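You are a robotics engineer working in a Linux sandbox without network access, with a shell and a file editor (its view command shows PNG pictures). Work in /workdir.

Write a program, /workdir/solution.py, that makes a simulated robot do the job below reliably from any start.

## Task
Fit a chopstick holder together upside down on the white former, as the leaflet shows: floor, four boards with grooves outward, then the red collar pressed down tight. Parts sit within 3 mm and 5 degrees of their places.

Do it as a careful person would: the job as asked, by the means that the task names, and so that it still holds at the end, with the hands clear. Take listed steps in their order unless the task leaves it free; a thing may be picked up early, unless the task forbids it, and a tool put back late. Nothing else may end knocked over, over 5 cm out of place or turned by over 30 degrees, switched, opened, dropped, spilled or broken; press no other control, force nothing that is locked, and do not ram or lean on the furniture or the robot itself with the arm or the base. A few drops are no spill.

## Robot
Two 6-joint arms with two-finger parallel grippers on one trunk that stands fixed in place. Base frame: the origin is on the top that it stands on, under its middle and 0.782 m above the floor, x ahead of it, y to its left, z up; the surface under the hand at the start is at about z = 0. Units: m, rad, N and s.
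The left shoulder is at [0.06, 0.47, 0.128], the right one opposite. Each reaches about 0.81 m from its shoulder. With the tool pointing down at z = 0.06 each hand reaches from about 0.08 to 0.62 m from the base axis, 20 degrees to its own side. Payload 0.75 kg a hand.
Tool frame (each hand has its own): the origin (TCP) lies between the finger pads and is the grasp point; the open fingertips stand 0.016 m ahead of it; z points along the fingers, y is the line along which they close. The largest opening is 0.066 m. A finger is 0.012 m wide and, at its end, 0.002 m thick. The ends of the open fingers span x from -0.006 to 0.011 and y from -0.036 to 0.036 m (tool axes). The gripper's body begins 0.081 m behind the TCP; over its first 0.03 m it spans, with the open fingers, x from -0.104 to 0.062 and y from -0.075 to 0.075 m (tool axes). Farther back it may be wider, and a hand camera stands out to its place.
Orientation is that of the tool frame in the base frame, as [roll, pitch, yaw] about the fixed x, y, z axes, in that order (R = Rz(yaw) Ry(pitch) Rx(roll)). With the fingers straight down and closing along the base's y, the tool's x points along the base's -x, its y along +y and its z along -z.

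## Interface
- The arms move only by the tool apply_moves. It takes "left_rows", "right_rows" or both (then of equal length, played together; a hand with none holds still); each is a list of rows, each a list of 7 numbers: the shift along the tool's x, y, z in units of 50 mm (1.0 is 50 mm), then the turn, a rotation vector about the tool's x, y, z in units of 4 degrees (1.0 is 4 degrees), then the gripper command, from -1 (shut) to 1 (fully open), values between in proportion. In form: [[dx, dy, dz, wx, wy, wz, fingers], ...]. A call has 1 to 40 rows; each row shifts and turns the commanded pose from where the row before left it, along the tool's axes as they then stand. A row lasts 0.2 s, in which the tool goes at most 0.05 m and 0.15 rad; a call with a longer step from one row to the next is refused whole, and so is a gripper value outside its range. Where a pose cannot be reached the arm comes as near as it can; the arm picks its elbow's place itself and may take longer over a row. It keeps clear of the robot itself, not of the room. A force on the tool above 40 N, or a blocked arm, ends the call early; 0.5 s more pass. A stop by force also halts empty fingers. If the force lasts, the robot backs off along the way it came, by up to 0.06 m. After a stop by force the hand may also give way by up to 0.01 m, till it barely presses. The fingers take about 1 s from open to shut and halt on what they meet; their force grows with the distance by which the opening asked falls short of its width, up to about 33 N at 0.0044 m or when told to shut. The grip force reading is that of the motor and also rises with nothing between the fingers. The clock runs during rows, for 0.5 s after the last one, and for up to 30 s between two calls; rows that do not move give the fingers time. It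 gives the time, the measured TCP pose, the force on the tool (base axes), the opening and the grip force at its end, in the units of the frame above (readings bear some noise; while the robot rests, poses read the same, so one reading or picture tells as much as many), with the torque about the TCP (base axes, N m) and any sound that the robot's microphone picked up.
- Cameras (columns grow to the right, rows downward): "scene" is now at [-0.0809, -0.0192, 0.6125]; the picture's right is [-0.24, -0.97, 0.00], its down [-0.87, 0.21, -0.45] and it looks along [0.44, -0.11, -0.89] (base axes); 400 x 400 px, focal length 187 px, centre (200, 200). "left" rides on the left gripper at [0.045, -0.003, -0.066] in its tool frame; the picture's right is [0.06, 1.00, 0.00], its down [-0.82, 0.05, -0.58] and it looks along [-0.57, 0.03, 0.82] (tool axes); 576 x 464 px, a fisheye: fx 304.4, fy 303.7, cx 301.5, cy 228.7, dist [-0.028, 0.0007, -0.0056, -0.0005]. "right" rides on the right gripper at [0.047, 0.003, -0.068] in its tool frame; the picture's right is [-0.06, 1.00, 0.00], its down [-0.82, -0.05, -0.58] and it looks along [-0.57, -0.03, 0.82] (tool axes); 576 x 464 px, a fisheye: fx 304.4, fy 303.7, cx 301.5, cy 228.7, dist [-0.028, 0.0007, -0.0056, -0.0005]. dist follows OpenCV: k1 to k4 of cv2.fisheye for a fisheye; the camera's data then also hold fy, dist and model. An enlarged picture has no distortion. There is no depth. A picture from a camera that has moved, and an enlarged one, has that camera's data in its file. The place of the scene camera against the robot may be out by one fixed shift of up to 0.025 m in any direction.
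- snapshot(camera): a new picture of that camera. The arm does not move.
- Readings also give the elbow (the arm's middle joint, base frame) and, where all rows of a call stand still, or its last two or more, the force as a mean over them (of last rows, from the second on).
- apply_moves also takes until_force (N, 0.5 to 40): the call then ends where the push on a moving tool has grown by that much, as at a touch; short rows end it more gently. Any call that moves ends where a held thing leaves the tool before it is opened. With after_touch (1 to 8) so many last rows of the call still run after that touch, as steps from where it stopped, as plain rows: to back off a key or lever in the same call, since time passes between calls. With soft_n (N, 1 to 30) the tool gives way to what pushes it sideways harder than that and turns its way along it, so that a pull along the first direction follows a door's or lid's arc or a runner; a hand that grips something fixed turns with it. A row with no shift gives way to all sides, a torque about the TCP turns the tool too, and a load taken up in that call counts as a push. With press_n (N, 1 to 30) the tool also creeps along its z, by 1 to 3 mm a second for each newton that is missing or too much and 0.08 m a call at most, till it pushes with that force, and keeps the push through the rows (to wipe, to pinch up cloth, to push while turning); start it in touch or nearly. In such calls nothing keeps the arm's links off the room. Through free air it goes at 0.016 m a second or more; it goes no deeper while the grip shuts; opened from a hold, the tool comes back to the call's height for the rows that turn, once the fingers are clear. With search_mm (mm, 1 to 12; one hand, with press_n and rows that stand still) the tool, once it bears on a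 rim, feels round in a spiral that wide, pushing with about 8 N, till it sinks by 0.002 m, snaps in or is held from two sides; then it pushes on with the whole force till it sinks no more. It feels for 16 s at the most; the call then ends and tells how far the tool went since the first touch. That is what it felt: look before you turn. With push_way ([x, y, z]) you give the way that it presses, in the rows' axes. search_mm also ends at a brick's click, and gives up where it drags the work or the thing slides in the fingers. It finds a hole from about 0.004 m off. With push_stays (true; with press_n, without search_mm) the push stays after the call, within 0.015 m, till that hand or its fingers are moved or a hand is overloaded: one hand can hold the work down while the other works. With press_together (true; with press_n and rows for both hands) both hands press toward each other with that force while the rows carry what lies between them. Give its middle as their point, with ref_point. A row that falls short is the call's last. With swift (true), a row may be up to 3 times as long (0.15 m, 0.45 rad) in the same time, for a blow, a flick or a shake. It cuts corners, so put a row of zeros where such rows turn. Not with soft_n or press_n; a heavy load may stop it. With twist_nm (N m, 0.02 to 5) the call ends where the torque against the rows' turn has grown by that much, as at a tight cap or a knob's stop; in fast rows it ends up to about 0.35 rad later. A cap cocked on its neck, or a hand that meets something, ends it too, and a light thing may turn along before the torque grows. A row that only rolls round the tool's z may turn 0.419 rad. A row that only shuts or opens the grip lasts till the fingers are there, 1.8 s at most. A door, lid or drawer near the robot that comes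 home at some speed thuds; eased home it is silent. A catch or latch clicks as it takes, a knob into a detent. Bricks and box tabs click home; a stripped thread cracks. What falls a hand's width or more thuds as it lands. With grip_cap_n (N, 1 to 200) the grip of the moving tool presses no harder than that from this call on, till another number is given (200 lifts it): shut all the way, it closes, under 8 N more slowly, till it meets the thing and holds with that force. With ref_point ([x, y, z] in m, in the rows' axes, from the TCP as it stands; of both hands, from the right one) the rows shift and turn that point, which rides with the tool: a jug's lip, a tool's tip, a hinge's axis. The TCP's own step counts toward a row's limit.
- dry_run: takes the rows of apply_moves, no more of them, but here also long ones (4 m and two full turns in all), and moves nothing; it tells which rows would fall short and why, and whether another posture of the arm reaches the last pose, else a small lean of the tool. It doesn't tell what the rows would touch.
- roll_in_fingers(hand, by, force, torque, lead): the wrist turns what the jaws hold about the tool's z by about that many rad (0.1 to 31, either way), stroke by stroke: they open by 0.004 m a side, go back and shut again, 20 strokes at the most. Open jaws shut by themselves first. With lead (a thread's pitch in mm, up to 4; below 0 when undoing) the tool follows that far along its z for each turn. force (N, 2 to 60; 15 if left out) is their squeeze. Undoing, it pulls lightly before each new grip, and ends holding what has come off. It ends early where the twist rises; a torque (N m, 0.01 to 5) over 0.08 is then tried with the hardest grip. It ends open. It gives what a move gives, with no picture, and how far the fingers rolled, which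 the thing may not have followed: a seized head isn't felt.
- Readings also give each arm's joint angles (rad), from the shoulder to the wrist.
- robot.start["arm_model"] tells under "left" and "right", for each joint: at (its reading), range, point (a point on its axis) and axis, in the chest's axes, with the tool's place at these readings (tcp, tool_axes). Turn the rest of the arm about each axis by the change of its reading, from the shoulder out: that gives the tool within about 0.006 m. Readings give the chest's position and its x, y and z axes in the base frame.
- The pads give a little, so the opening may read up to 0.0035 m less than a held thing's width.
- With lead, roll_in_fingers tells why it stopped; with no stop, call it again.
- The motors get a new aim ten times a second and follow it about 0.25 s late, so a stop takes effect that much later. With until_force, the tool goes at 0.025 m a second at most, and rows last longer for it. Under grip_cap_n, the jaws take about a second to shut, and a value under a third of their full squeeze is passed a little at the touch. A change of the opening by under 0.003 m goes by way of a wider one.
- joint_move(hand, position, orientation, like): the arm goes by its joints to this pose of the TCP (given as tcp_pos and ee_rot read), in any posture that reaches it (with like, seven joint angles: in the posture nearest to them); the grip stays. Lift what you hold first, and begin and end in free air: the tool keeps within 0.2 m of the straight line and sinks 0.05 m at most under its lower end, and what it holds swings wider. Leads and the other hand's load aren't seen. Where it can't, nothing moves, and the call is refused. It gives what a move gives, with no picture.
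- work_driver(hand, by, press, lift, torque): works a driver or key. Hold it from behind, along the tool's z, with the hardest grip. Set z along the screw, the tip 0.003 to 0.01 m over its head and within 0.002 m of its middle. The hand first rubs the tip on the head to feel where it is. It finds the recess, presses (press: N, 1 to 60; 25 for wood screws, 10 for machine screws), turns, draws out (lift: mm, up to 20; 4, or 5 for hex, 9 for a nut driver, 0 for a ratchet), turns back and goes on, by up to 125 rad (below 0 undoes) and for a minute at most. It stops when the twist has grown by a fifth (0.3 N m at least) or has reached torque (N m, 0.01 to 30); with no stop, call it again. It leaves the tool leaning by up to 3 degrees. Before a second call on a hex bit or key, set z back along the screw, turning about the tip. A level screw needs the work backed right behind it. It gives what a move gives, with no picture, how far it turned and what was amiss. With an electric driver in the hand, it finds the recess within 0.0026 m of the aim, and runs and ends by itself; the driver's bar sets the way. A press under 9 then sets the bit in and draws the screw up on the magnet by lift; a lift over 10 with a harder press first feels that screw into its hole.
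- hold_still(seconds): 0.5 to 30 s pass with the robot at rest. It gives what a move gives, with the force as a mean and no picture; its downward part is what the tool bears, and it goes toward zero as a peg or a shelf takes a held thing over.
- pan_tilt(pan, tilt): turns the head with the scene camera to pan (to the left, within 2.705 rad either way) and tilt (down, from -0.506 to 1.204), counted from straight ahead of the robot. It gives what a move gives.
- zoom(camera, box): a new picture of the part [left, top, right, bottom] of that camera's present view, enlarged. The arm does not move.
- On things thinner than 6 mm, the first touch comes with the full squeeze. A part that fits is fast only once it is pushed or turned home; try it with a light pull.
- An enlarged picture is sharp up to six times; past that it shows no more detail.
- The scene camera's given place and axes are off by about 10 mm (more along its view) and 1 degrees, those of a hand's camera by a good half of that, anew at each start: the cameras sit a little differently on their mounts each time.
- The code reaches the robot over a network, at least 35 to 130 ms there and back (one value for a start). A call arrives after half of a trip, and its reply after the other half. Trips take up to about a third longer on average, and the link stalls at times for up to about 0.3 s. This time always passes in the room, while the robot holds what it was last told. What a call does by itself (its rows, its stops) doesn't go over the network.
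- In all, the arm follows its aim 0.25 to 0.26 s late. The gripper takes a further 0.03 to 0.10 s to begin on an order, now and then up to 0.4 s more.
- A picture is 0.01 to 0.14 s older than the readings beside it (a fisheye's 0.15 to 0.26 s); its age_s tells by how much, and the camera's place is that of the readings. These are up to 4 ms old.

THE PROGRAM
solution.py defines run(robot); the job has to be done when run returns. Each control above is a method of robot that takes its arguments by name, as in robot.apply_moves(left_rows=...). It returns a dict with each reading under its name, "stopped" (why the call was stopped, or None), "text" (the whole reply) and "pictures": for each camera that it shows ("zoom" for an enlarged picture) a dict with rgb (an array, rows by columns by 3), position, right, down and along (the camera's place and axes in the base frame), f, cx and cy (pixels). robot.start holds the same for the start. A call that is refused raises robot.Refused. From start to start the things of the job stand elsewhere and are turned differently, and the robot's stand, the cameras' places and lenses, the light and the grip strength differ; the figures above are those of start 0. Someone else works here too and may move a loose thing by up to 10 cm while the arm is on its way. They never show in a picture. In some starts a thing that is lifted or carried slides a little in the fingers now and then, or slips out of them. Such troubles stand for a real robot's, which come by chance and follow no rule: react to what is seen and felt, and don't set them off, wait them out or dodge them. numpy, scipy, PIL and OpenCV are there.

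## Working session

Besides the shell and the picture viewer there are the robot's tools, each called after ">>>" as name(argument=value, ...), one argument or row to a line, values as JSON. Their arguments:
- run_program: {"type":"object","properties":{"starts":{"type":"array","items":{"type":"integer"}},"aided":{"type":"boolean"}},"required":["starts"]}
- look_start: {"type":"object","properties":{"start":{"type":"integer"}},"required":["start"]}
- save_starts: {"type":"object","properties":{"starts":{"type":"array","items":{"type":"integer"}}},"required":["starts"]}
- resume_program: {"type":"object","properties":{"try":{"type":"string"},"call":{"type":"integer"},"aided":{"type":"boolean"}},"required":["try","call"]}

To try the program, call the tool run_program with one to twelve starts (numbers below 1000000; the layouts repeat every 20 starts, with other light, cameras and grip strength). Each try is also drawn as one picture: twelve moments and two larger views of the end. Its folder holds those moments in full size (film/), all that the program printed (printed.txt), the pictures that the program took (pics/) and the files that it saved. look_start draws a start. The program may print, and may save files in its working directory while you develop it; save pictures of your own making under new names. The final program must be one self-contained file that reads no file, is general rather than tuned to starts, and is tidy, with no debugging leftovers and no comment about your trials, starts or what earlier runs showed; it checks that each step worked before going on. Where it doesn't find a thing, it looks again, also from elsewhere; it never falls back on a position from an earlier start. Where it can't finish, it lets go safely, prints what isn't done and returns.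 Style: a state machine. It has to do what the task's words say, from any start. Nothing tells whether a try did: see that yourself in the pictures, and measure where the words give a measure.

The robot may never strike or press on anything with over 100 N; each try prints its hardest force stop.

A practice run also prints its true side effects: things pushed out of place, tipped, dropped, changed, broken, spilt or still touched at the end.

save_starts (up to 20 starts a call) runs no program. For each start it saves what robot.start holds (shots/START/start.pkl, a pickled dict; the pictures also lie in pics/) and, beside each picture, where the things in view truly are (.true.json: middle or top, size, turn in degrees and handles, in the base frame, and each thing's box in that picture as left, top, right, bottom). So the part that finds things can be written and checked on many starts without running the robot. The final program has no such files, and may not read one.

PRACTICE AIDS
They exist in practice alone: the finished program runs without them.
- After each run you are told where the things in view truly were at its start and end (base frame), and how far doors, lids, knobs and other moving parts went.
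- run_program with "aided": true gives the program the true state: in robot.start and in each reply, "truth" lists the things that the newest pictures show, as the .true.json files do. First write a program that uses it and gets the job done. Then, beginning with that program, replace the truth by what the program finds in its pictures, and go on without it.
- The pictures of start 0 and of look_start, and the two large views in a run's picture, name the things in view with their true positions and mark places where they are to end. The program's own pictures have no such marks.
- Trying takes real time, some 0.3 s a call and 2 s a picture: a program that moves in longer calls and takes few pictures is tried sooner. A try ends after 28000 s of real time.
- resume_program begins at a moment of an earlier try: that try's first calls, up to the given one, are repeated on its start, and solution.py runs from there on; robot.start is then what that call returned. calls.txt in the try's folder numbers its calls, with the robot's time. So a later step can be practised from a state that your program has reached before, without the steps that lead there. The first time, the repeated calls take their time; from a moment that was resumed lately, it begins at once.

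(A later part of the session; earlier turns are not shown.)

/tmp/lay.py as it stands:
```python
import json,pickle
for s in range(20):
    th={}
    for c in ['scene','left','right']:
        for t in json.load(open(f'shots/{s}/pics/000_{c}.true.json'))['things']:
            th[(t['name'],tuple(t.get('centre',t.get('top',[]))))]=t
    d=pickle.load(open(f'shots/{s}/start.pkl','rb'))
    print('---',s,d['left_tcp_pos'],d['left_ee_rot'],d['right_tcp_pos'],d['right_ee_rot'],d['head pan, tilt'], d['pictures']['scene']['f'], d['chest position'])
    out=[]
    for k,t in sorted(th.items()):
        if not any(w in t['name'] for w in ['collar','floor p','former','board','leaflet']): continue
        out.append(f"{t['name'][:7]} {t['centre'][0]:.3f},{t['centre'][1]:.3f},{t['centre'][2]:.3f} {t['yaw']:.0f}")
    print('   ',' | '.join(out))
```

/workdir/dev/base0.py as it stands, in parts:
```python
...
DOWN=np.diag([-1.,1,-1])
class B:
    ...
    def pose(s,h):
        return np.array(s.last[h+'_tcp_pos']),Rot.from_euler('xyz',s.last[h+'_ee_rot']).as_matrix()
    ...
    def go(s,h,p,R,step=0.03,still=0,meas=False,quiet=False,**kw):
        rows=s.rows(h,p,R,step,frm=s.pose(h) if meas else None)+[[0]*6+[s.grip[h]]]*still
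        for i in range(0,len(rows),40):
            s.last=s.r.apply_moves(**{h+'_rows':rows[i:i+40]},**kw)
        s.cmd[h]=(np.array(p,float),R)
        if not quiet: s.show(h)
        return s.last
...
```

View /tmp/m.png

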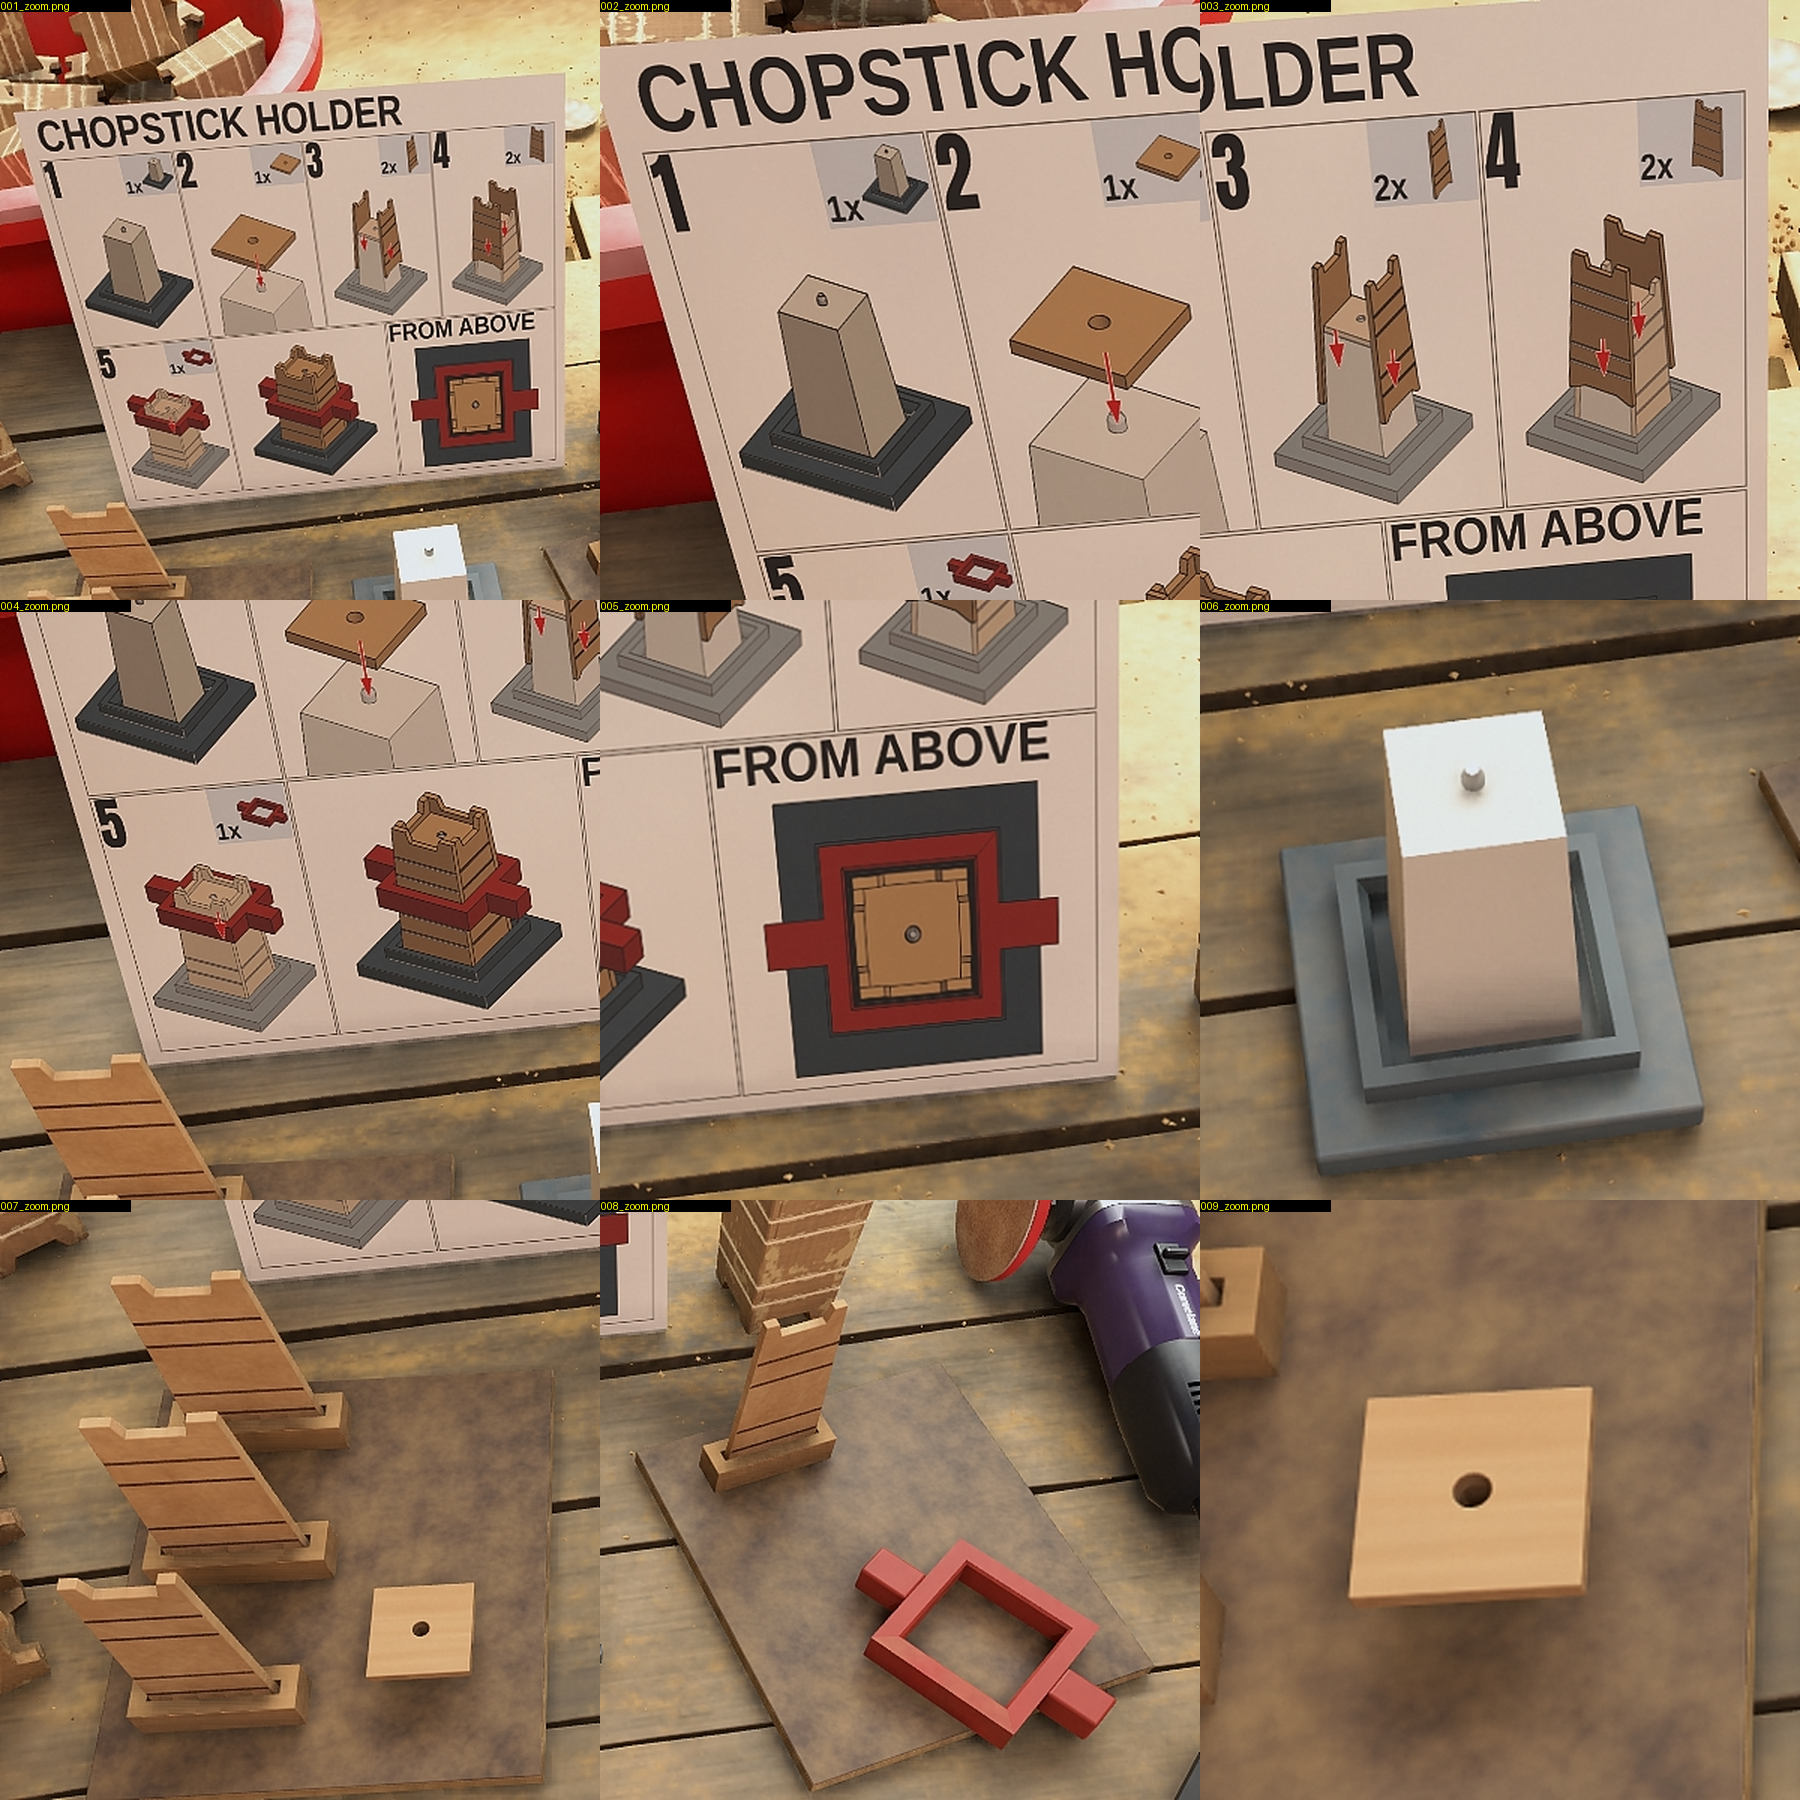

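```bash
cd /workdir; cat > tools/vl.py <<'E'
import pickle,sys,cv2,numpy as np
def mont(ims,cols=4,size=400,out='/tmp/m.png',labels=None):
    rows=(len(ims)+cols-1)//cols
    h=max(int(size*i.shape[0]/i.shape[1]) for i in ims)
    W=np.zeros((rows*h,cols*size,3),np.uint8)
    for k,i in enumerate(ims):
        i=cv2.resize(np.ascontiguousarray(i),(size,int(size*i.shape[0]/i.shape[1])),interpolation=cv2.INTER_AREA if size<i.shape[1] else cv2.INTER_CUBIC)
        if labels:
            cv2.putText(i,str(labels[k]),(2,12),0,0.45,(0,0,0),3); cv2.putText(i,str(labels[k]),(2,12),0,0.45,(255,255,0),1)
        W[(k//cols)*h:(k//cols)*h+i.shape[0],(k%cols)*size:(k%cols+1)*size]=i
    cv2.imwrite(out,W[:,:,::-1])
if __name__=='__main__':
    L=pickle.load(open(sys.argv[1]+'/log.pkl','rb'))
    idx=list(eval(sys.argv[2]))
    mont([L[i]['rgb'] for i in idx],int(sys.argv[3]),int(sys.argv[4]),labels=[f"{i} {L[i]['cam']} {L[i]['tag']}" for i in idx])
E
ls runs/004_start0/pics | head -12; python3 tools/vl.py runs/004_start0 "range(12)" 4 400
```

```text
000_left.json
000_left.png
000_right.json
000_right.png
000_scene.json
000_scene.png
048_zoom.json
048_zoom.png
049_zoom.json
049_zoom.png
051_zoom.json
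051_zoom.png
```

View /tmp/m.png

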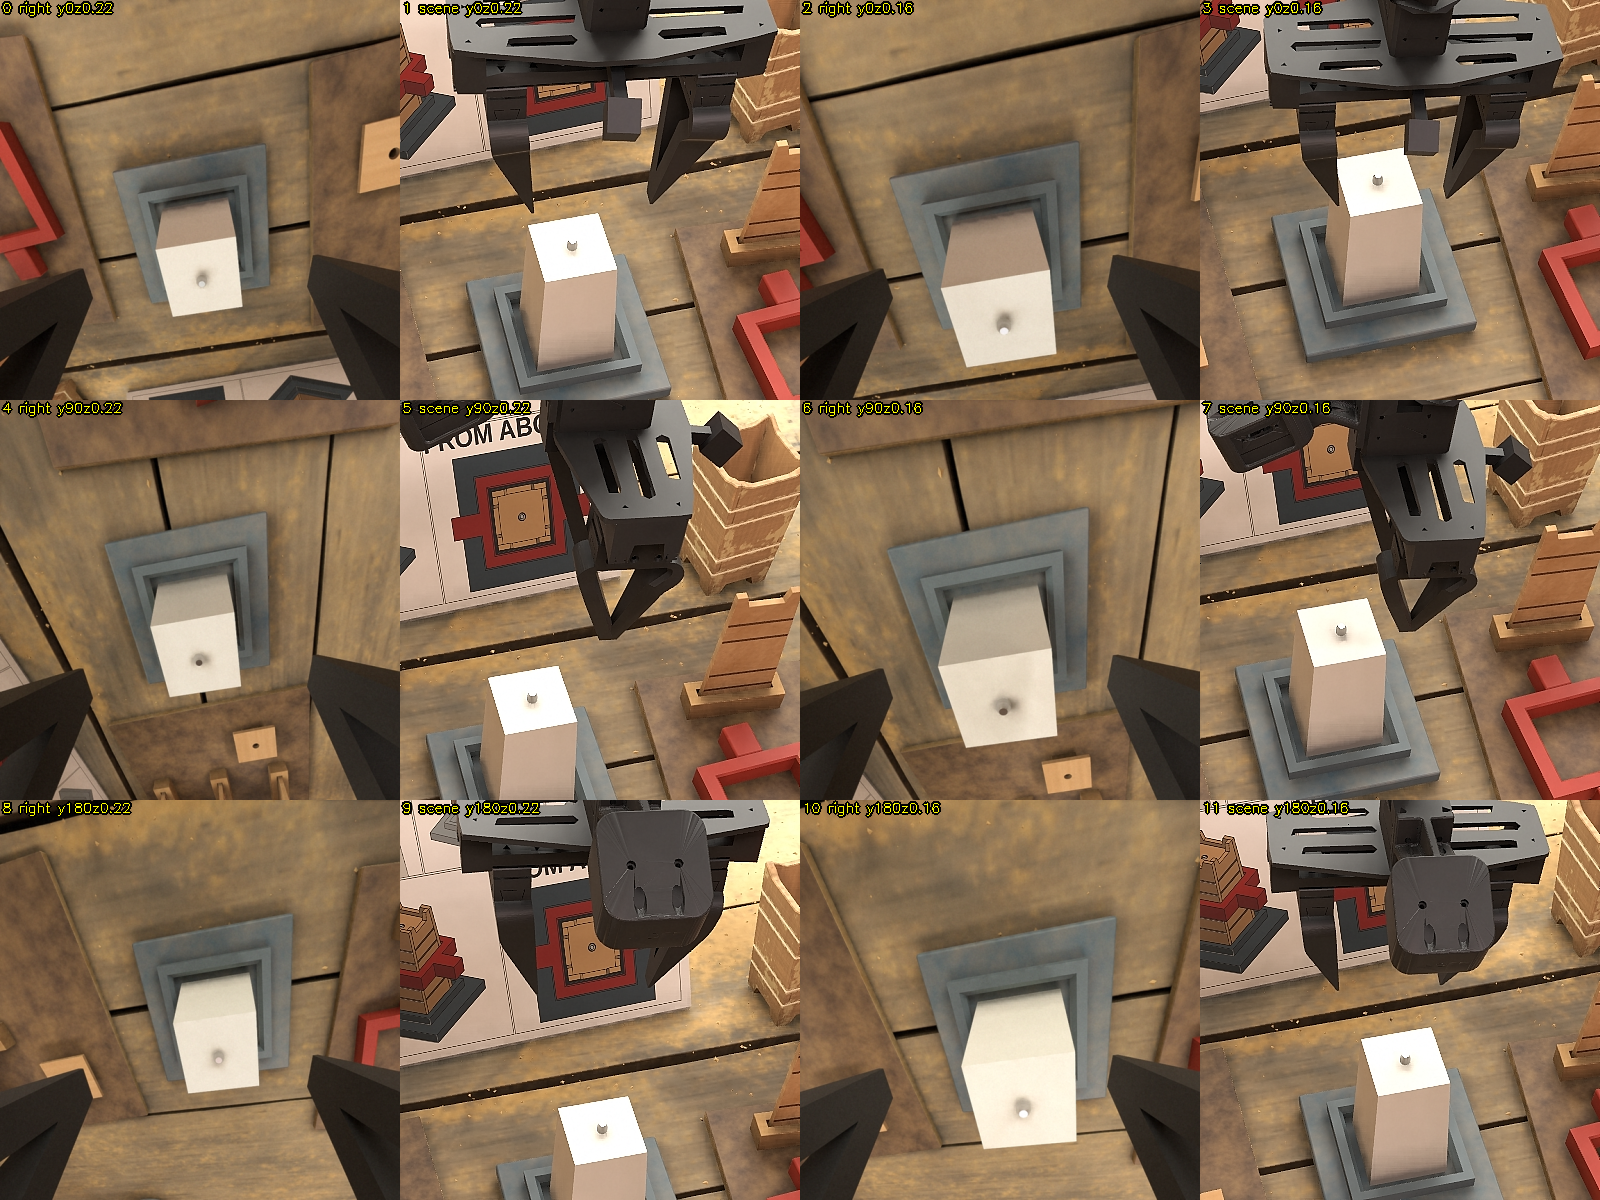

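```bash
cd /workdir
cat > dev/geo.py <<'E'
import numpy as np, cv2, pickle
from scipy.spatial.transform import Rotation as Rot
from scipy.optimize import least_squares
from scipy.spatial import ConvexHull
def T_(R=np.eye(3),p=(0,0,0)):
    T=np.eye(4); T[:3,:3]=R; T[:3,3]=p; return T
def ex(v): return T_(Rot.from_rotvec(v[3:]).as_matrix(),v[:3])
def lg(T): return np.r_[T[:3,3],Rot.from_matrix(T[:3,:3]).as_rotvec()]
def sh(T):
    v=lg(T); return ' '.join('%7.2f'%a for a in np.r_[v[:3]*1e3,np.degrees(v[3:])])
inv=np.linalg.inv
def camT(p):
    R=np.c_[p['right'],p['down'],p['along']]; u,_,v=np.linalg.svd(R); return T_(u@v,p['position'])
def toolT(st,h): return T_(Rot.from_euler('xyz',st[h+'_ee_rot']).as_matrix(),st[h+'_tcp_pos'])
def ap(T,P): return P@T[:3,:3].T+T[:3,3]
def proj(p,Pc): return Pc[...,:2]/Pc[...,2:]*p['f']+[p['cx']-.5,p['cy']-.5]
def sq(h,z,hy=None):
    hy=h if hy is None else hy
    return np.array([[h,hy,z],[-h,hy,z],[-h,-hy,z],[h,-hy,z]])
def loop(P): return [(P[i],P[(i+1)%len(P)]) for i in range(len(P))]
def hull(P): return np.unique(np.round(ConvexHull(P).equations,9),axis=0)
def hidden(P,c,solids,eps=3e-4):
    out=np.zeros(len(P),bool)
    for H in solids:
        a=P@H[:,:3].T+H[:,3]+eps; b=(c@H[:,:3].T+H[:,3]+eps)[None]
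        with np.errstate(divide='ignore',invalid='ignore'): t=a/(a-b)
        lo=np.where((a>0)&(b<=0),t,0).max(1); hi=np.where((a<=0)&(b>0),t,1).min(1)
        out|=(~((a>0)&(b>0)).any(1))&(lo<hi)
    return out
def samples(E,n=14):
    E=np.array(E); s=(np.arange(n)+.5)/n*0.9+0.05
    P=E[:,:1]+(E[:,1:]-E[:,:1])*s[None,:,None]; D=np.repeat((E[:,1]-E[:,0])[:,None],n,1)
    return P.reshape(-1,3),D.reshape(-1,3)
def search(p,Tco,P,D,r,dark=False):
    if 'g' not in p: p['g']=cv2.GaussianBlur(p['rgb'].astype(np.float32),(0,0),1.0)
    u=proj(p,ap(Tco,P)); t=proj(p,ap(Tco,P+D*1e-3))-u; t/=np.linalg.norm(t,axis=1)[:,None]; n=np.c_[-t[:,1],t[:,0]]
    k=np.arange(-r-2,r+3)
    pr=0
    for a in (-4,-2,0,2,4):
        q=(u+a*t)[:,None]+n[:,None]*k[None,:,None]
        pr=pr+cv2.remap(p['g'],q[...,0].astype(np.float32),q[...,1].astype(np.float32),cv2.INTER_LINEAR,borderMode=cv2.BORDER_REPLICATE)/5
    g=np.linalg.norm(pr[:,2:]-pr[:,:-2],axis=2)
    if dark: g=800-pr[:,1:-1].sum(2)
    w=g*(1 if dark else np.exp(-.5*(k[1:-1]/(r*0.8))**2))
    j=np.argmax(w[:,1:-1]*((g[:,1:-1]>=g[:,2:])&(g[:,1:-1]>=g[:,:-2])),1)+1; i=np.arange(len(P))
    a,b,c=g[i,j-1],g[i,j],g[i,j+1]
    off=k[1:-1][j]+np.clip((a-c)/(2*(a-2*b+c)-1e-9),-1,1)
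    H,W=p['rgb'].shape[:2]
    ok=(b>4)&(u[:,0]>5)&(u[:,1]>5)&(u[:,0]<W-5)&(u[:,1]<H-5)
    return u+n*off[:,None],n,ok
def draw(p,Tco,P,ok=None,col=(0,255,0),im=None,s=2):
    if im is None: im=cv2.resize(p['rgb'],None,fx=s,fy=s,interpolation=cv2.INTER_CUBIC)
    u=proj(p,ap(Tco,P))
    for i,q in enumerate(u):
        if ok is None or ok[i]: cv2.circle(im,tuple(int(x) for x in np.round(((q+.5)*s-.5)*8)),14,col,-1,cv2.LINE_AA,3)
    return im
E
cat > dev/fit_former.py <<'E'
import sys; sys.path[:0]=['/workdir/dev','/workdir/tools']
from geo import *; from vl import mont
L=pickle.load(open('/workdir/runs/004_start0/log.pkl','rb'))
names='hb ro ri hr wb wt ht'.split()
g=np.array([10,46,39,20,29,24,110])*1e-3
def model(g):
    hb,ro,ri,hr,wb,wt,ht=g
    E=loop(sq(.065,hb))+loop(sq(ro,hr))+loop(sq(ri,hr))+loop(sq(wt,ht))+list(zip(sq(wb,0.01),sq(wt,ht)))+loop(sq(ro,hb))
    return E
def solids(g):
    hb,ro,ri,hr,wb,wt,ht=g
    S=[hull(np.r_[sq(wb,0.01),sq(wt,ht)])]
    for k in range(4):
        R=Rot.from_euler('z',90*k,degrees=True).as_matrix()
        S.append(hull(np.array([[x,y,z] for x in(ri,ro) for y in(-ro,ro) for z in(0,hr)])@R.T))
    return S
F=T_(p=[.325,-.15,0])
def top_quad(p):
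    im=p['rgb'].astype(float); m=cv2.GaussianBlur(im.min(2),(0,0),1.5)
    return m
Ts=[]
for p in L:
    T=inv(camT(p))@F
    # coarse random search on edge score
    P,D=samples(model(g),8); vis=~hidden(P,inv(T)[:3,3],solids(g)); P=P[vis];D=D[vis]
    im=p['rgb'].astype(np.float32); rng=np.random.default_rng(0)
    for sig,sp,sr in ((6,.004,.04),(4,.003,.02),(3,.002,.01),(2,.001,.005),(2,.001,.005)):
        b=cv2.GaussianBlur(im,(0,0),1.5); gx=cv2.Sobel(b,-1,1,0); gy=cv2.Sobel(b,-1,0,1)
        G=cv2.GaussianBlur(np.minimum(np.sqrt((gx**2+gy**2).sum(2)),60),(0,0),sig)
        best=(-1,T)
        for i in range(3000):
            v=rng.normal(size=6)*[sp,sp,sp,sr,sr,sr]*(i>0)
            T2=ex(v)@T if i%2 else T@T_(p=[0,0,.06])@ex(v)@T_(p=[0,0,-.06])
            u=np.clip(proj(p,ap(T2,P)).round().astype(int),0,im.shape[0]-1); s=G[u[:,1],u[:,0]].sum()
            if s>best[0]: best=(s,T2)
        T=best[1]
    Ts.append(T)
for r in (10,8,6,5,4,3,3,2):
    obs=[]
    for p,T in zip(L,Ts):
        P,D=samples(model(g)); q,n,ok=search(p,T,P,D,r); ok&=~hidden(P,inv(T)[:3,3],solids(g)); obs.append((q,n,ok))
    def res(x):
        P,_=samples(model(x[:7])); out=[]
        for i,(p,T,(q,n,ok)) in enumerate(zip(L,Ts,obs)):
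            out.append(((proj(p,ap(T@ex(x[7+6*i:13+6*i]),P[ok]))-q[ok])*n[ok]).sum(1))
        return np.concatenate(out)
    s=least_squares(res,np.r_[g,np.zeros(6*len(L))],loss='cauchy',f_scale=r/4,x_scale=1e-3,max_nfev=15)
    g=s.x[:7]; Ts=[T@ex(s.x[7+6*i:13+6*i]) for i,T in enumerate(Ts)]
    print(r,dict(zip(names,np.round(g*1e3,2).tolist())),np.median(abs(s.fun)))
ims=[]
for p,T,o in zip(L,Ts,obs):
    Ct=F@inv(T); C=camT(p)
    if p['cam']=='right':
        Tt=toolT(p['state'],'right'); X=inv(Tt)@C; Ttrue=Ct@inv(X)
        print(p['tag'].ljust(10),'tool frame',sh(inv(Tt)@Ttrue),' base',np.round((Ttrue-Tt)[:3,3]*1e3,1),np.round(np.degrees(lg(Ttrue@inv(Tt))[3:]),2))
    ims.append(draw(p,T,samples(model(g))[0],o[2]))
for p,T in list(zip(L,Ts))[1::6]: print('scene',sh(camT(p)@T))
mont([ims[i] for i in (2,3,6,10,20,22)],3,520)
E
time python3 dev/fit_former.py
```

```text
10 {'hb': 5.64, 'ro': 46.06, 'ri': 39.16, 'hr': 14.89, 'wb': 29.72, 'wt': 24.68, 'ht': 106.06} 0.4136280072437032
8 {'hb': 271.08, 'ro': 46.13, 'ri': 39.17, 'hr': 280.66, 'wb': 43.59, 'wt': 24.69, 'ht': 371.64} 0.325049682350946
6 {'hb': 264.76, 'ro': 46.27, 'ri': 39.25, 'hr': 275.22, 'wb': 43.22, 'wt': 24.62, 'ht': 365.93} 0.2720640662241103
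5 {'hb': 312.4, 'ro': 46.31, 'ri': 39.26, 'hr': 323.24, 'wb': 45.57, 'wt': 24.6, 'ht': 413.86} 0.18792608974779046
4 {'hb': 455.88, 'ro': 46.35, 'ri': 39.28, 'hr': 466.78, 'wb': 53.31, 'wt': 24.6, 'ht': 557.34} 0.16157046256804963
3 {'hb': 118.81, 'ro': 46.39, 'ri': 39.31, 'hr': 129.76, 'wb': 35.23, 'wt': 24.63, 'ht': 220.2} 0.1409092310471595
3 {'hb': 311.94, 'ro': 46.39, 'ri': 39.31, 'hr': 322.89, 'wb': 45.26, 'wt': 24.63, 'ht': 413.31} 0.13536638075879753
2 {'hb': -164.34, 'ro': 46.43, 'ri': 39.34, 'hr': -153.38, 'wb': 21.08, 'wt': 24.67, 'ht': -63.11} 0.12079168716514951
y0z0.22    tool frame   -3.40    5.13  185.18   -1.85    2.07    5.74  base [   1.7    3.5 -185.2] [ 1.8   2.02 -5.78]
y0z0.16    tool frame   19.12    2.53  188.99   -2.03   -2.89    6.61  base [ -18.4    4.1 -189. ] [ 2.06 -2.83 -6.63]
y90z0.22   tool frame  -10.65    2.18  185.36   -0.73   -1.72    5.75  base [  -3.7    9.4 -185.4] [ 1.67  0.68 -5.77]
y90z0.16   tool frame   -7.44    4.60  185.17   -0.64   -1.73    6.20  base [  -3.6    9.1 -185.1] [ 1.77  0.69 -6.18]
y180z0.22  tool frame   12.01   -2.11  186.94    2.76   -3.79    5.77  base [  11.6    2.4 -187. ] [ 2.74  3.81 -5.77]
y180z0.16  tool frame   -9.85   -0.45  185.20    2.92   -0.36    6.17  base [  -8.6    2.4 -185.2] [ 2.96  0.43 -6.14]
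y90z0.22   tool frame  -10.22    2.83  184.99   -0.68   -1.73    5.77  base [  -3.8    9.5 -185. ] [ 1.7   0.65 -5.78]
y90z0.16   tool frame   -7.42    5.03  185.37   -0.64   -1.73    6.22  base [  -3.8    9.1 -185.3] [ 1.78  0.69 -6.2 ]
y0z0.22    tool frame   -1.90    4.02  185.18   -1.82    2.06    5.79  base [   1.9    3.7 -185.2] [ 1.82  2.05 -5.79]
y0z0.16    tool frame   20.09    1.24  189.40   -2.09   -2.90    6.51  base [ -18.2    3.9 -189.6] [ 2.15 -2.82 -6.52]
y-90z0.22  tool frame   -3.93   -3.52  185.49    1.81    3.02    5.62  base [  -2.8   -3.  -185.5] [ 3.02  1.86 -5.6 ]
y-90z0.16  tool frame   -4.70   -4.03  185.82    1.82    2.96    6.08  base [  -2.8   -2.9 -185.9] [ 2.99  1.89 -6.04]
scene  221.68 -166.23  199.12   -8.74    5.44   -5.32
scene  317.95 -143.61  180.32    0.57   -0.46   -0.47
scene  318.18 -143.74  180.01    0.61   -0.50   -0.46
scene  318.01 -143.65  180.22    0.59   -0.47   -0.45
real	0m38.020s
user	0m56.284s
sys	0m0.484s
```

View /tmp/m.png

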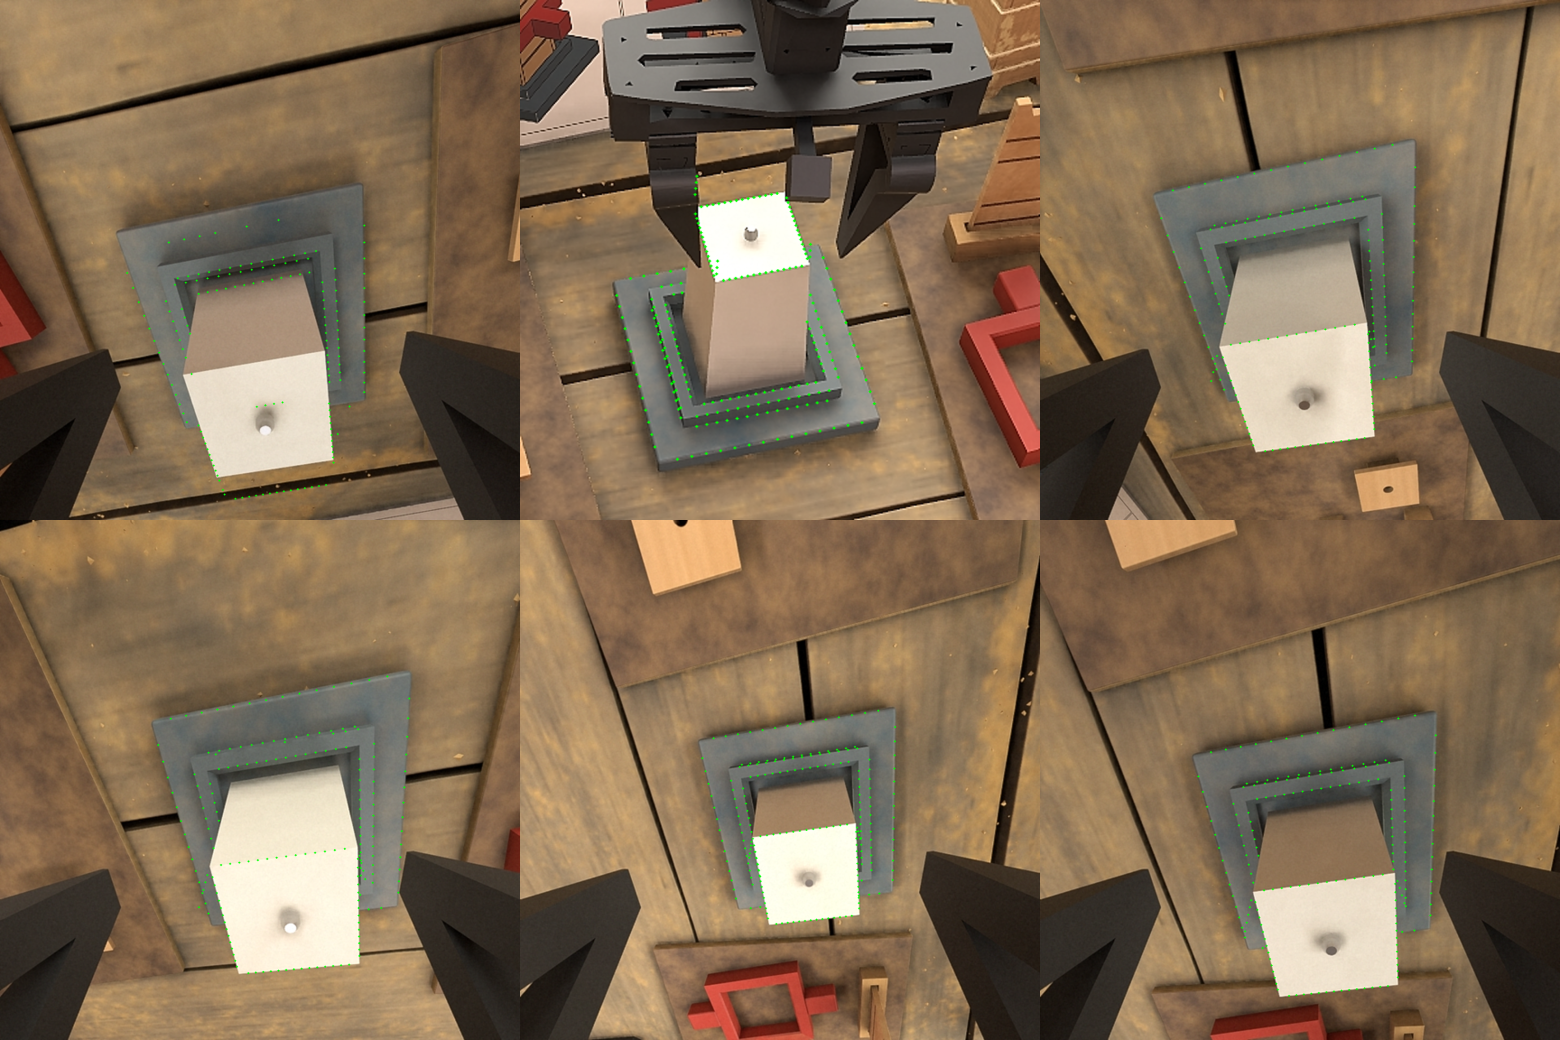

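```bash
cd /workdir; cat > dev/kin.py <<'E'
import numpy as np
from scipy.spatial.transform import Rotation as Rot
SH={'left':np.array([.06,.47,.128]),'right':np.array([.06,-.47,.128])}
L1=np.hypot(.05955,.3); L2=.3; L3=.1997
def rz(a): c,s=np.cos(a),np.sin(a); return np.array([[c,-s,0],[s,c,0],[0,0,1]])
def ry(a): c,s=np.cos(a),np.sin(a); return np.array([[c,0,s],[0,1,0],[-s,0,c]])
def fk(h,q):
    A=rz(q[0])@ry(q[1]); Bm=A@ry(q[2]); C=Bm@rz(q[3])@ry(q[4])@rz(q[5])
    return SH[h]+L1*A[:,2]+L2*Bm[:,2]+L3*C[:,2],C
def ik(h,p,R):
    w=np.array(p)-L3*R[:,2]-SH[h]; r=np.hypot(*w[:2]); d=np.linalg.norm(w)
    q1=np.arctan2(w[1],w[0]); q3=np.arccos(np.clip((d*d-L1*L1-L2*L2)/(2*L1*L2),-1,1))
    q2=np.arctan2(r,w[2])-np.arctan2(L2*np.sin(q3),L1+L2*np.cos(q3))
    M=(rz(q1)@ry(q2+q3)).T@R
    return np.array([q1,q2,q3,np.arctan2(M[1,2],M[0,2]),np.arccos(M[2,2]),np.arctan2(M[2,1],-M[2,0])])
E
cat dev/base0.py dev/kin.py > solution.py; cat >> solution.py <<'E'
def run(robot):
    b=B(robot); h='right'; np.set_printoptions(suppress=True,linewidth=200)
    data=[]
    def goq(q,tag,**kw):
        b.go(h,*fk(h,q),quiet=True,**kw); m=ik(h,*b.pose(h)); data.append((tag,q.copy(),m,b.last[h+'_joint angles'],b.last[h+'_ft_force'],b.last[h+'_wrist_torque'],b.last['t']))
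    q0=ik(h,[0.3,-0.15,0.2],DOWN); goq(q0,'0')
    for j in range(6):
        for d in (30,33,36,39,42,42,42,32,22,12,2,-8,-18,-21,-24,-27,-60,0):
            q=q0.copy(); q[j]+=d*1e-3; goq(q,f'j{j}')
    rng=np.random.default_rng(1)
    for i in range(10):
        q=ik(h,np.array([0.3,-0.15,0.2])+rng.uniform(-.03,.03,3),DOWN); goq(q,'pre')
        rows=[]
        for a in (1.6,-1.5,1.4,-1.3,1.2,-1.1,1.0,-.9,0):
            P=fk(h,q+a*np.array([5,8,9,4,4,4])*1e-3); rows+=b.rows(h,*P)+[[0]*6+[1]]*(i%2); b.cmd[h]=P
        b.last=robot.apply_moves(right_rows=rows); goq(q,'dither')
    for i in range(30):
        q=q0+rng.uniform(-.08,.08,6); goq(q,'rand')
    pickle.dump(data,open('data.pkl','wb'))
E
```

```text
(no output)
```

>>> run_program(
  starts=[0,1],
  aided=true,
)

```text
start 0: the program ran to its end; ended at 165 s after 169 calls; force stops 0; side effects: none; picture: runs/005_start0/film.png
truly, at the start (base frame, m): narrow side board middle [0.251, 0.103, 0.068], turned -87.0 degrees; narrow side board middle [0.369, -0.331, 0.068], turned -94.0 degrees; wide side board middle [0.411, 0.112, 0.068], turned -87.0 degrees; wide side board middle [0.331, 0.108, 0.068], turned -87.0 degrees; floor piece middle [0.282, 0.01, 0.028], turned -87.0 degrees; clamping collar middle [0.262, -0.324, 0.018], turned 4.0 degrees; gluing former middle [0.325, -0.15, 0.06], turned -90.0 degrees; parts board middle [0.329, 0.062, 0.014], turned -87.0 degrees; rough wooden holder middle [0.285, 0.27, 0.032], turned -160.0 degrees; rough wooden holder middle [0.37, 0.29, 0.032], turned -162.0 degrees; rough wooden holder middle [0.455, 0.315, 0.032], turned -157.0 degrees; holder leaflet middle [0.614, -0.074, 0.133], turned -87.0 degrees; rough wooden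 holder middle [0.58, 0.25, 0.059], turned -62.0 degrees; parts board middle [0.283, -0.361, 0.014], turned -94.0 degrees; rough wooden holder middle [0.35, 0.44, 0.032], turned -110.0 degrees; rough wooden holder middle [0.525, -0.381, 0.059], turned -82.0 degrees
truly, at the end (base frame, m): narrow side board middle [0.251, 0.103, 0.068], turned -87.0 degrees; narrow side board middle [0.369, -0.331, 0.068], turned -94.0 degrees; wide side board middle [0.411, 0.112, 0.068], turned -87.0 degrees; wide side board middle [0.331, 0.108, 0.068], turned -87.0 degrees; floor piece middle [0.282, 0.01, 0.028], turned -87.0 degrees; clamping collar middle [0.262, -0.324, 0.018], turned 4.0 degrees; gluing former middle [0.325, -0.15, 0.06], turned -90.0 degrees; parts board middle [0.329, 0.062, 0.014], turned -87.0 degrees; rough wooden holder middle [0.285, 0.27, 0.032], turned -160.0 degrees; rough wooden holder middle [0.37, 0.29, 0.032], turned -162.0 degrees; parts board middle [0.283, -0.361, 0.014], turned -94.0 degrees; rough wooden holder middle [0.455, 0.315, 0.032], turned -157.0 degrees; rough wooden holder middle [0.58, 0.25, 0.059], turned -62.0 degrees; holder leaflet middle [0.614, -0.074, 0.133], turned -87.0 degrees; rough wooden holder middle [0.35, 0.44, 0.032], turned -110.0 degrees; rough wooden holder middle [0.525, -0.381, 0.059], turned -82.0 degrees

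start 1: the program ran to its end; ended at 164 s after 169 calls; force stops 0; side effects: none; picture: runs/005_start1/film.png
truly, at the start (base frame, m): narrow side board middle [0.257, 0.096, 0.068], turned -89.0 degrees; narrow side board middle [0.357, -0.314, 0.068], turned -86.0 degrees; wide side board middle [0.417, 0.098, 0.068], turned -89.0 degrees; wide side board middle [0.337, 0.097, 0.068], turned -89.0 degrees; floor piece middle [0.284, 0.001, 0.028], turned -89.0 degrees; clamping collar middle [0.26, -0.42, 0.018], turned -93.0 degrees; gluing former middle [0.325, -0.15, 0.06], turned -90.0 degrees; rough wooden holder middle [0.285, 0.27, 0.032], turned -160.0 degrees; rough wooden holder middle [0.37, 0.29, 0.032], turned -162.0 degrees; parts board middle [0.333, 0.052, 0.014], turned -89.0 degrees; holder leaflet middle [0.594, -0.076, 0.133], turned -86.0 degrees; rough wooden holder middle [0.455, 0.315, 0.032], turned -157.0 degrees; parts board middle [0.276, -0.355, 0.014], turned -86.0 degrees; rough wooden holder middle [0.58, 0.25, 0.059], turned -62.0 degrees; rough wooden holder middle [0.525, -0.381, 0.059], turned -82.0 degrees; rough wooden holder middle [0.35, 0.44, 0.032], turned -110.0 degrees
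truly, at the end (base frame, m): narrow side board middle [0.257, 0.096, 0.068], turned -89.0 degrees; narrow side board middle [0.357, -0.314, 0.068], turned -86.0 degrees; wide side board middle [0.417, 0.098, 0.068], turned -89.0 degrees; wide side board middle [0.337, 0.097, 0.068], turned -89.0 degrees; floor piece middle [0.284, 0.001, 0.028], turned -89.0 degrees; clamping collar middle [0.26, -0.42, 0.018], turned -93.0 degrees; gluing former middle [0.325, -0.15, 0.06], turned -90.0 degrees; rough wooden holder middle [0.285, 0.27, 0.032], turned -160.0 degrees; parts board middle [0.276, -0.355, 0.014], turned -86.0 degrees; parts board middle [0.333, 0.052, 0.014], turned -89.0 degrees; rough wooden holder middle [0.37, 0.29, 0.032], turned -162.0 degrees; rough wooden holder middle [0.455, 0.315, 0.032], turned -157.0 degrees; holder leaflet middle [0.594, -0.076, 0.133], turned -86.0 degrees; rough wooden holder middle [0.58, 0.25, 0.059], turned -62.0 degrees; rough wooden holder middle [0.525, -0.381, 0.059], turned -82.0 degrees; rough wooden holder middle [0.35, 0.44, 0.032], turned -110.0 degrees
```

```bash
cd /workdir; cat > /tmp/a.py <<'E'
import pickle,numpy as np
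np.set_printoptions(suppress=True,linewidth=200,precision=1)
for s in (0,1):
    D=pickle.load(open(f'runs/005_start{s}/data.pkl','rb'))
    q0=D[0][1]
    print('cmd  ',np.array((30,33,36,39,42,42,42,32,22,12,2,-8,-18,-21,-24,-27,-60,0.)))
    for j in range(6):
        print('j',j+1,'err',np.array([(d[2]-d[1])[j]*1e3 for d in D if d[0]==f'j{j}']))
    X=np.array([(d[2]-d[1])*1e3 for d in D if d[0]=='dither']); print('dither',X[::2].mean(0),X[::2].std(0),X[1::2].mean(0),X[1::2].std(0))
    R=[(D[i][1]-D[i-1][2],D[i][2]-D[i][1]) for i in range(len(D)) if D[i][0]=='rand']; R=np.array(R)*1e3
    for j in range(6):
        a=R[R[:,0,j]>15,1,j]; b=R[R[:,0,j]<-15,1,j]; print(j+1,'+ %.1f %.1f  - %.1f %.1f'%(a.mean(),a.std(),b.mean(),b.std()),end=' | ')
    X=np.array([d[2]-np.array(d[3])[[0,1,3,4,5,6]] for d in D])*1e3; print('\nik-read',X.mean(0),X.std(0))
E
python3 /tmp/a.py
```

```text
cmd   [ 30.  33.  36.  39.  42.  42.  42.  32.  22.  12.   2.  -8. -18. -21. -24. -27. -60.   0.]
j 1 err [-1.7 -4.3 -3.4 -3.2 -2.5 -2.4 -3.1  2.2  5.1  2.6  3.1  2.9  3.8  1.3  2.2  1.9  0.2 -0.4]
j 2 err [-13.8 -14.1  -9.8 -11.9 -10.9 -10.8 -10.6  -0.7   8.6  18.4  17.2  15.7  14.7  15.1  18.2  13.6  14.5 -12.2]
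j 3 err [ -7.6  -6.   -4.6  -7.9 -10.  -11.1 -10.9  -1.    7.    5.2   3.5   3.    2.3   4.6   7.7   4.3  12.9  -7.4]
j 4 err [-1.2 -2.6 -5.6 -5.  -2.4 -2.4 -0.8  4.8  3.4  2.8  3.   1.4  0.6  3.6  6.  -0.2  4.6 -7.6]
j 5 err [-6.5 -4.5 -7.9 -4.3 -6.4 -6.9 -7.3  2.7  5.7  6.   6.3  5.9  4.5  5.9 -0.7  2.3  6.9 -2.9]
j 6 err [-1.9 -4.1  0.9 -2.1 -5.1 -5.1 -5.   5.1  3.1  5.9 -2.3  4.7  0.7  1.7  4.7  1.6  8.5 -0.4]
dither [-0.7  1.9  3.1  0.7 -1.6 -1.3] [0.7 3.  2.1 1.7 0.9 3.3] [-1.3  1.5  2.7 -0.4 -2.6 -0.4] [1.9 1.7 2.5 2.9 2.2 2.7]
1 + -3.2 1.4  - 0.7 1.2 | 2 + -9.4 2.0  - 14.9 2.4 | 3 + -8.9 2.1  - 10.4 2.8 | 4 + -3.5 1.3  - 4.5 2.3 | 5 + -6.3 2.9  - 4.5 3.5 | 6 + -2.4 2.3  - 3.6 3.4 | 
ik-read [   0.2  195.7 -195.7   -0.8   -0.6    0.7] [0.6 0.8 1.  0.9 0.9 1. ]
cmd   [ 30.  33.  36.  39.  42.  42.  42.  32.  22.  12.   2.  -8. -18. -21. -24. -27. -60.   0.]
j 1 err [-3.2 -3.7 -3.9 -3.6 -3.2 -3.2 -3.2  3.4  5.   5.2  4.3  1.  -0.7 -0.6  2.2  2.4 -1.6 -4.4]
j 2 err [-5.1 -1.8 -3.4 -5.3 -7.7 -7.4 -7.3  3.  13.  18.4 12.5 17.7 14.2 16.5 19.  19.2 18.8 -3.2]
j 3 err [-15.6 -12.8  -8.3 -11.  -10.1  -9.5 -10.    1.5   2.   -0.5  -1.2   4.4  10.7   6.1   5.3   6.8   8.3  -8. ]
j 4 err [-3.2 -2.6 -4.  -5.  -8.  -8.  -8.   2.   1.   3.6 -0.2 -1.4  8.6 -0.2  2.8  5.8  2.2 -2.2]
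j 5 err [-3.6 -3.8 -3.1 -6.5 -3.6 -3.7 -4.1  6.   7.   8.6  2.4  3.4  8.3  8.3  6.1 -0.2  6.9  0.1]
j 6 err [-2.6 -1.6 -4.5 -4.3 -7.3 -8.1 -8.3  2.3  6.  -1.4  1.9  3.8 11.2  0.8  2.8  6.6  4.2 -3.8]
dither [-1.   2.7  1.3 -0.1  0.4 -0.4] [2.  4.  3.3 0.7 2.3 3. ] [-2.6  2.2  0.8 -0.6 -0.2 -1.1] [1.1 2.9 4.3 1.7 2.5 1.9]
1 + -4.8 2.7  - -0.8 3.0 | 2 + -6.9 3.6  - 15.8 5.2 | 3 + -7.3 4.8  - 5.9 4.5 | 4 + -2.9 1.4  - 4.3 2.4 | 5 + -3.5 4.3  - 5.4 4.4 | 6 + -4.1 2.2  - 3.1 4.6 | 
ik-read [   0.1  195.8 -195.8   -0.6   -0.5    1.1] [0.6 0.8 0.9 0.8 0.9 0.9]
```

```bash
cd /workdir; cat dev/base0.py dev/kin.py > solution.py; cat >> solution.py <<'E'
def run(robot):
    b=B(robot); h='right'; np.set_printoptions(suppress=True,linewidth=200)
    data=[]
    def goq(q,tag,**kw):
        b.go(h,*fk(h,q),quiet=True,**kw); m=ik(h,*b.pose(h)); data.append((tag,q.copy(),m,b.last[h+'_joint angles'],b.last[h+'_ft_force'],b.last[h+'_wrist_torque'],b.last['t']))
    q0=ik(h,[0.3,-0.15,0.22],DOWN); goq(q0,'0')
    seq=list(range(0,60))+list(range(60,0,-1))
    for d in seq*2:
        goq(q0+d*1e-3*np.array([1,1,-1,1,1,1]),'ramp')
    for d in seq[::3]*2:
        goq(q0+d*1e-3*np.array([1,1,-1,1,1,1]),'ramp3')
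    pickle.dump(data,open('data.pkl','wb'))
E
python3 -c "import matplotlib; print(matplotlib.__version__)"
```

```text
Traceback (most recent call last):
  File "<string>", line 1, in <module>
    import matplotlib; print(matplotlib.__version__)
    ^^^^^^^^^^^^^^^^^
ModuleNotFoundError: No module named 'matplotlib'
```

>>> run_program(
  starts=[1],
  aided=true,
)

```text
start 1: the program ran to its end; ended at 248 s after 321 calls; force stops 0; side effects: none; picture: runs/006_start1/film.png
truly, at the start (base frame, m): narrow side board middle [0.257, 0.096, 0.068], turned -89.0 degrees; narrow side board middle [0.357, -0.314, 0.068], turned -86.0 degrees; wide side board middle [0.417, 0.098, 0.068], turned -89.0 degrees; wide side board middle [0.337, 0.097, 0.068], turned -89.0 degrees; floor piece middle [0.284, 0.001, 0.028], turned -89.0 degrees; clamping collar middle [0.26, -0.42, 0.018], turned -93.0 degrees; gluing former middle [0.325, -0.15, 0.06], turned -90.0 degrees; rough wooden holder middle [0.285, 0.27, 0.032], turned -160.0 degrees; rough wooden holder middle [0.37, 0.29, 0.032], turned -162.0 degrees; parts board middle [0.333, 0.052, 0.014], turned -89.0 degrees; holder leaflet middle [0.594, -0.076, 0.133], turned -86.0 degrees; rough wooden holder middle [0.455, 0.315, 0.032], turned -157.0 degrees; parts board middle [0.276, -0.355, 0.014], turned -86.0 degrees; rough wooden holder middle [0.58, 0.25, 0.059], turned -62.0 degrees; rough wooden holder middle [0.525, -0.381, 0.059], turned -82.0 degrees; rough wooden holder middle [0.35, 0.44, 0.032], turned -110.0 degrees
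truly, at the end (base frame, m): narrow side board middle [0.257, 0.096, 0.068], turned -89.0 degrees; narrow side board middle [0.357, -0.314, 0.068], turned -86.0 degrees; wide side board middle [0.417, 0.098, 0.068], turned -89.0 degrees; wide side board middle [0.337, 0.097, 0.068], turned -89.0 degrees; floor piece middle [0.284, 0.001, 0.028], turned -89.0 degrees; clamping collar middle [0.26, -0.42, 0.018], turned -93.0 degrees; gluing former middle [0.325, -0.15, 0.06], turned -90.0 degrees; rough wooden holder middle [0.285, 0.27, 0.032], turned -160.0 degrees; rough wooden holder middle [0.37, 0.29, 0.032], turned -162.0 degrees; parts board middle [0.333, 0.052, 0.014], turned -89.0 degrees; parts board middle [0.276, -0.355, 0.014], turned -86.0 degrees; rough wooden holder middle [0.455, 0.315, 0.032], turned -157.0 degrees; holder leaflet middle [0.594, -0.076, 0.133], turned -86.0 degrees; rough wooden holder middle [0.58, 0.25, 0.059], turned -62.0 degrees; rough wooden holder middle [0.525, -0.381, 0.059], turned -82.0 degrees; rough wooden holder middle [0.35, 0.44, 0.032], turned -110.0 degrees
```

```bash
cd /workdir; cat > /tmp/a.py <<'E'
import pickle,numpy as np,cv2
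D=pickle.load(open('runs/006_start1/data.pkl','rb')); q0=D[0][1]
W=np.full((800,1200,3),255,np.uint8)
for j in range(6):
    ox,oy=(j%3)*400,(j//3)*400; sg=-1 if j==2 else 1
    f=lambda c,m:(int(ox+40+c*5),int(oy+360-m*5))
    cv2.line(W,f(0,0),f(60,60),(200,200,200))
    for seg,col in ((D[1:121],(255,0,0)),(D[121:241],(0,0,255)),(D[241:281],(0,160,0)),(D[281:],(0,0,0))):
        pts=[f(sg*(d[1]-q0)[j]*1e3,sg*(d[2]-q0)[j]*1e3) for d in seg]
        cv2.polylines(W,[np.array(pts)],False,col,1,cv2.LINE_AA)
cv2.imwrite('/tmp/m.png',W)
E
python3 /tmp/a.py
```

```text
(no output)
```

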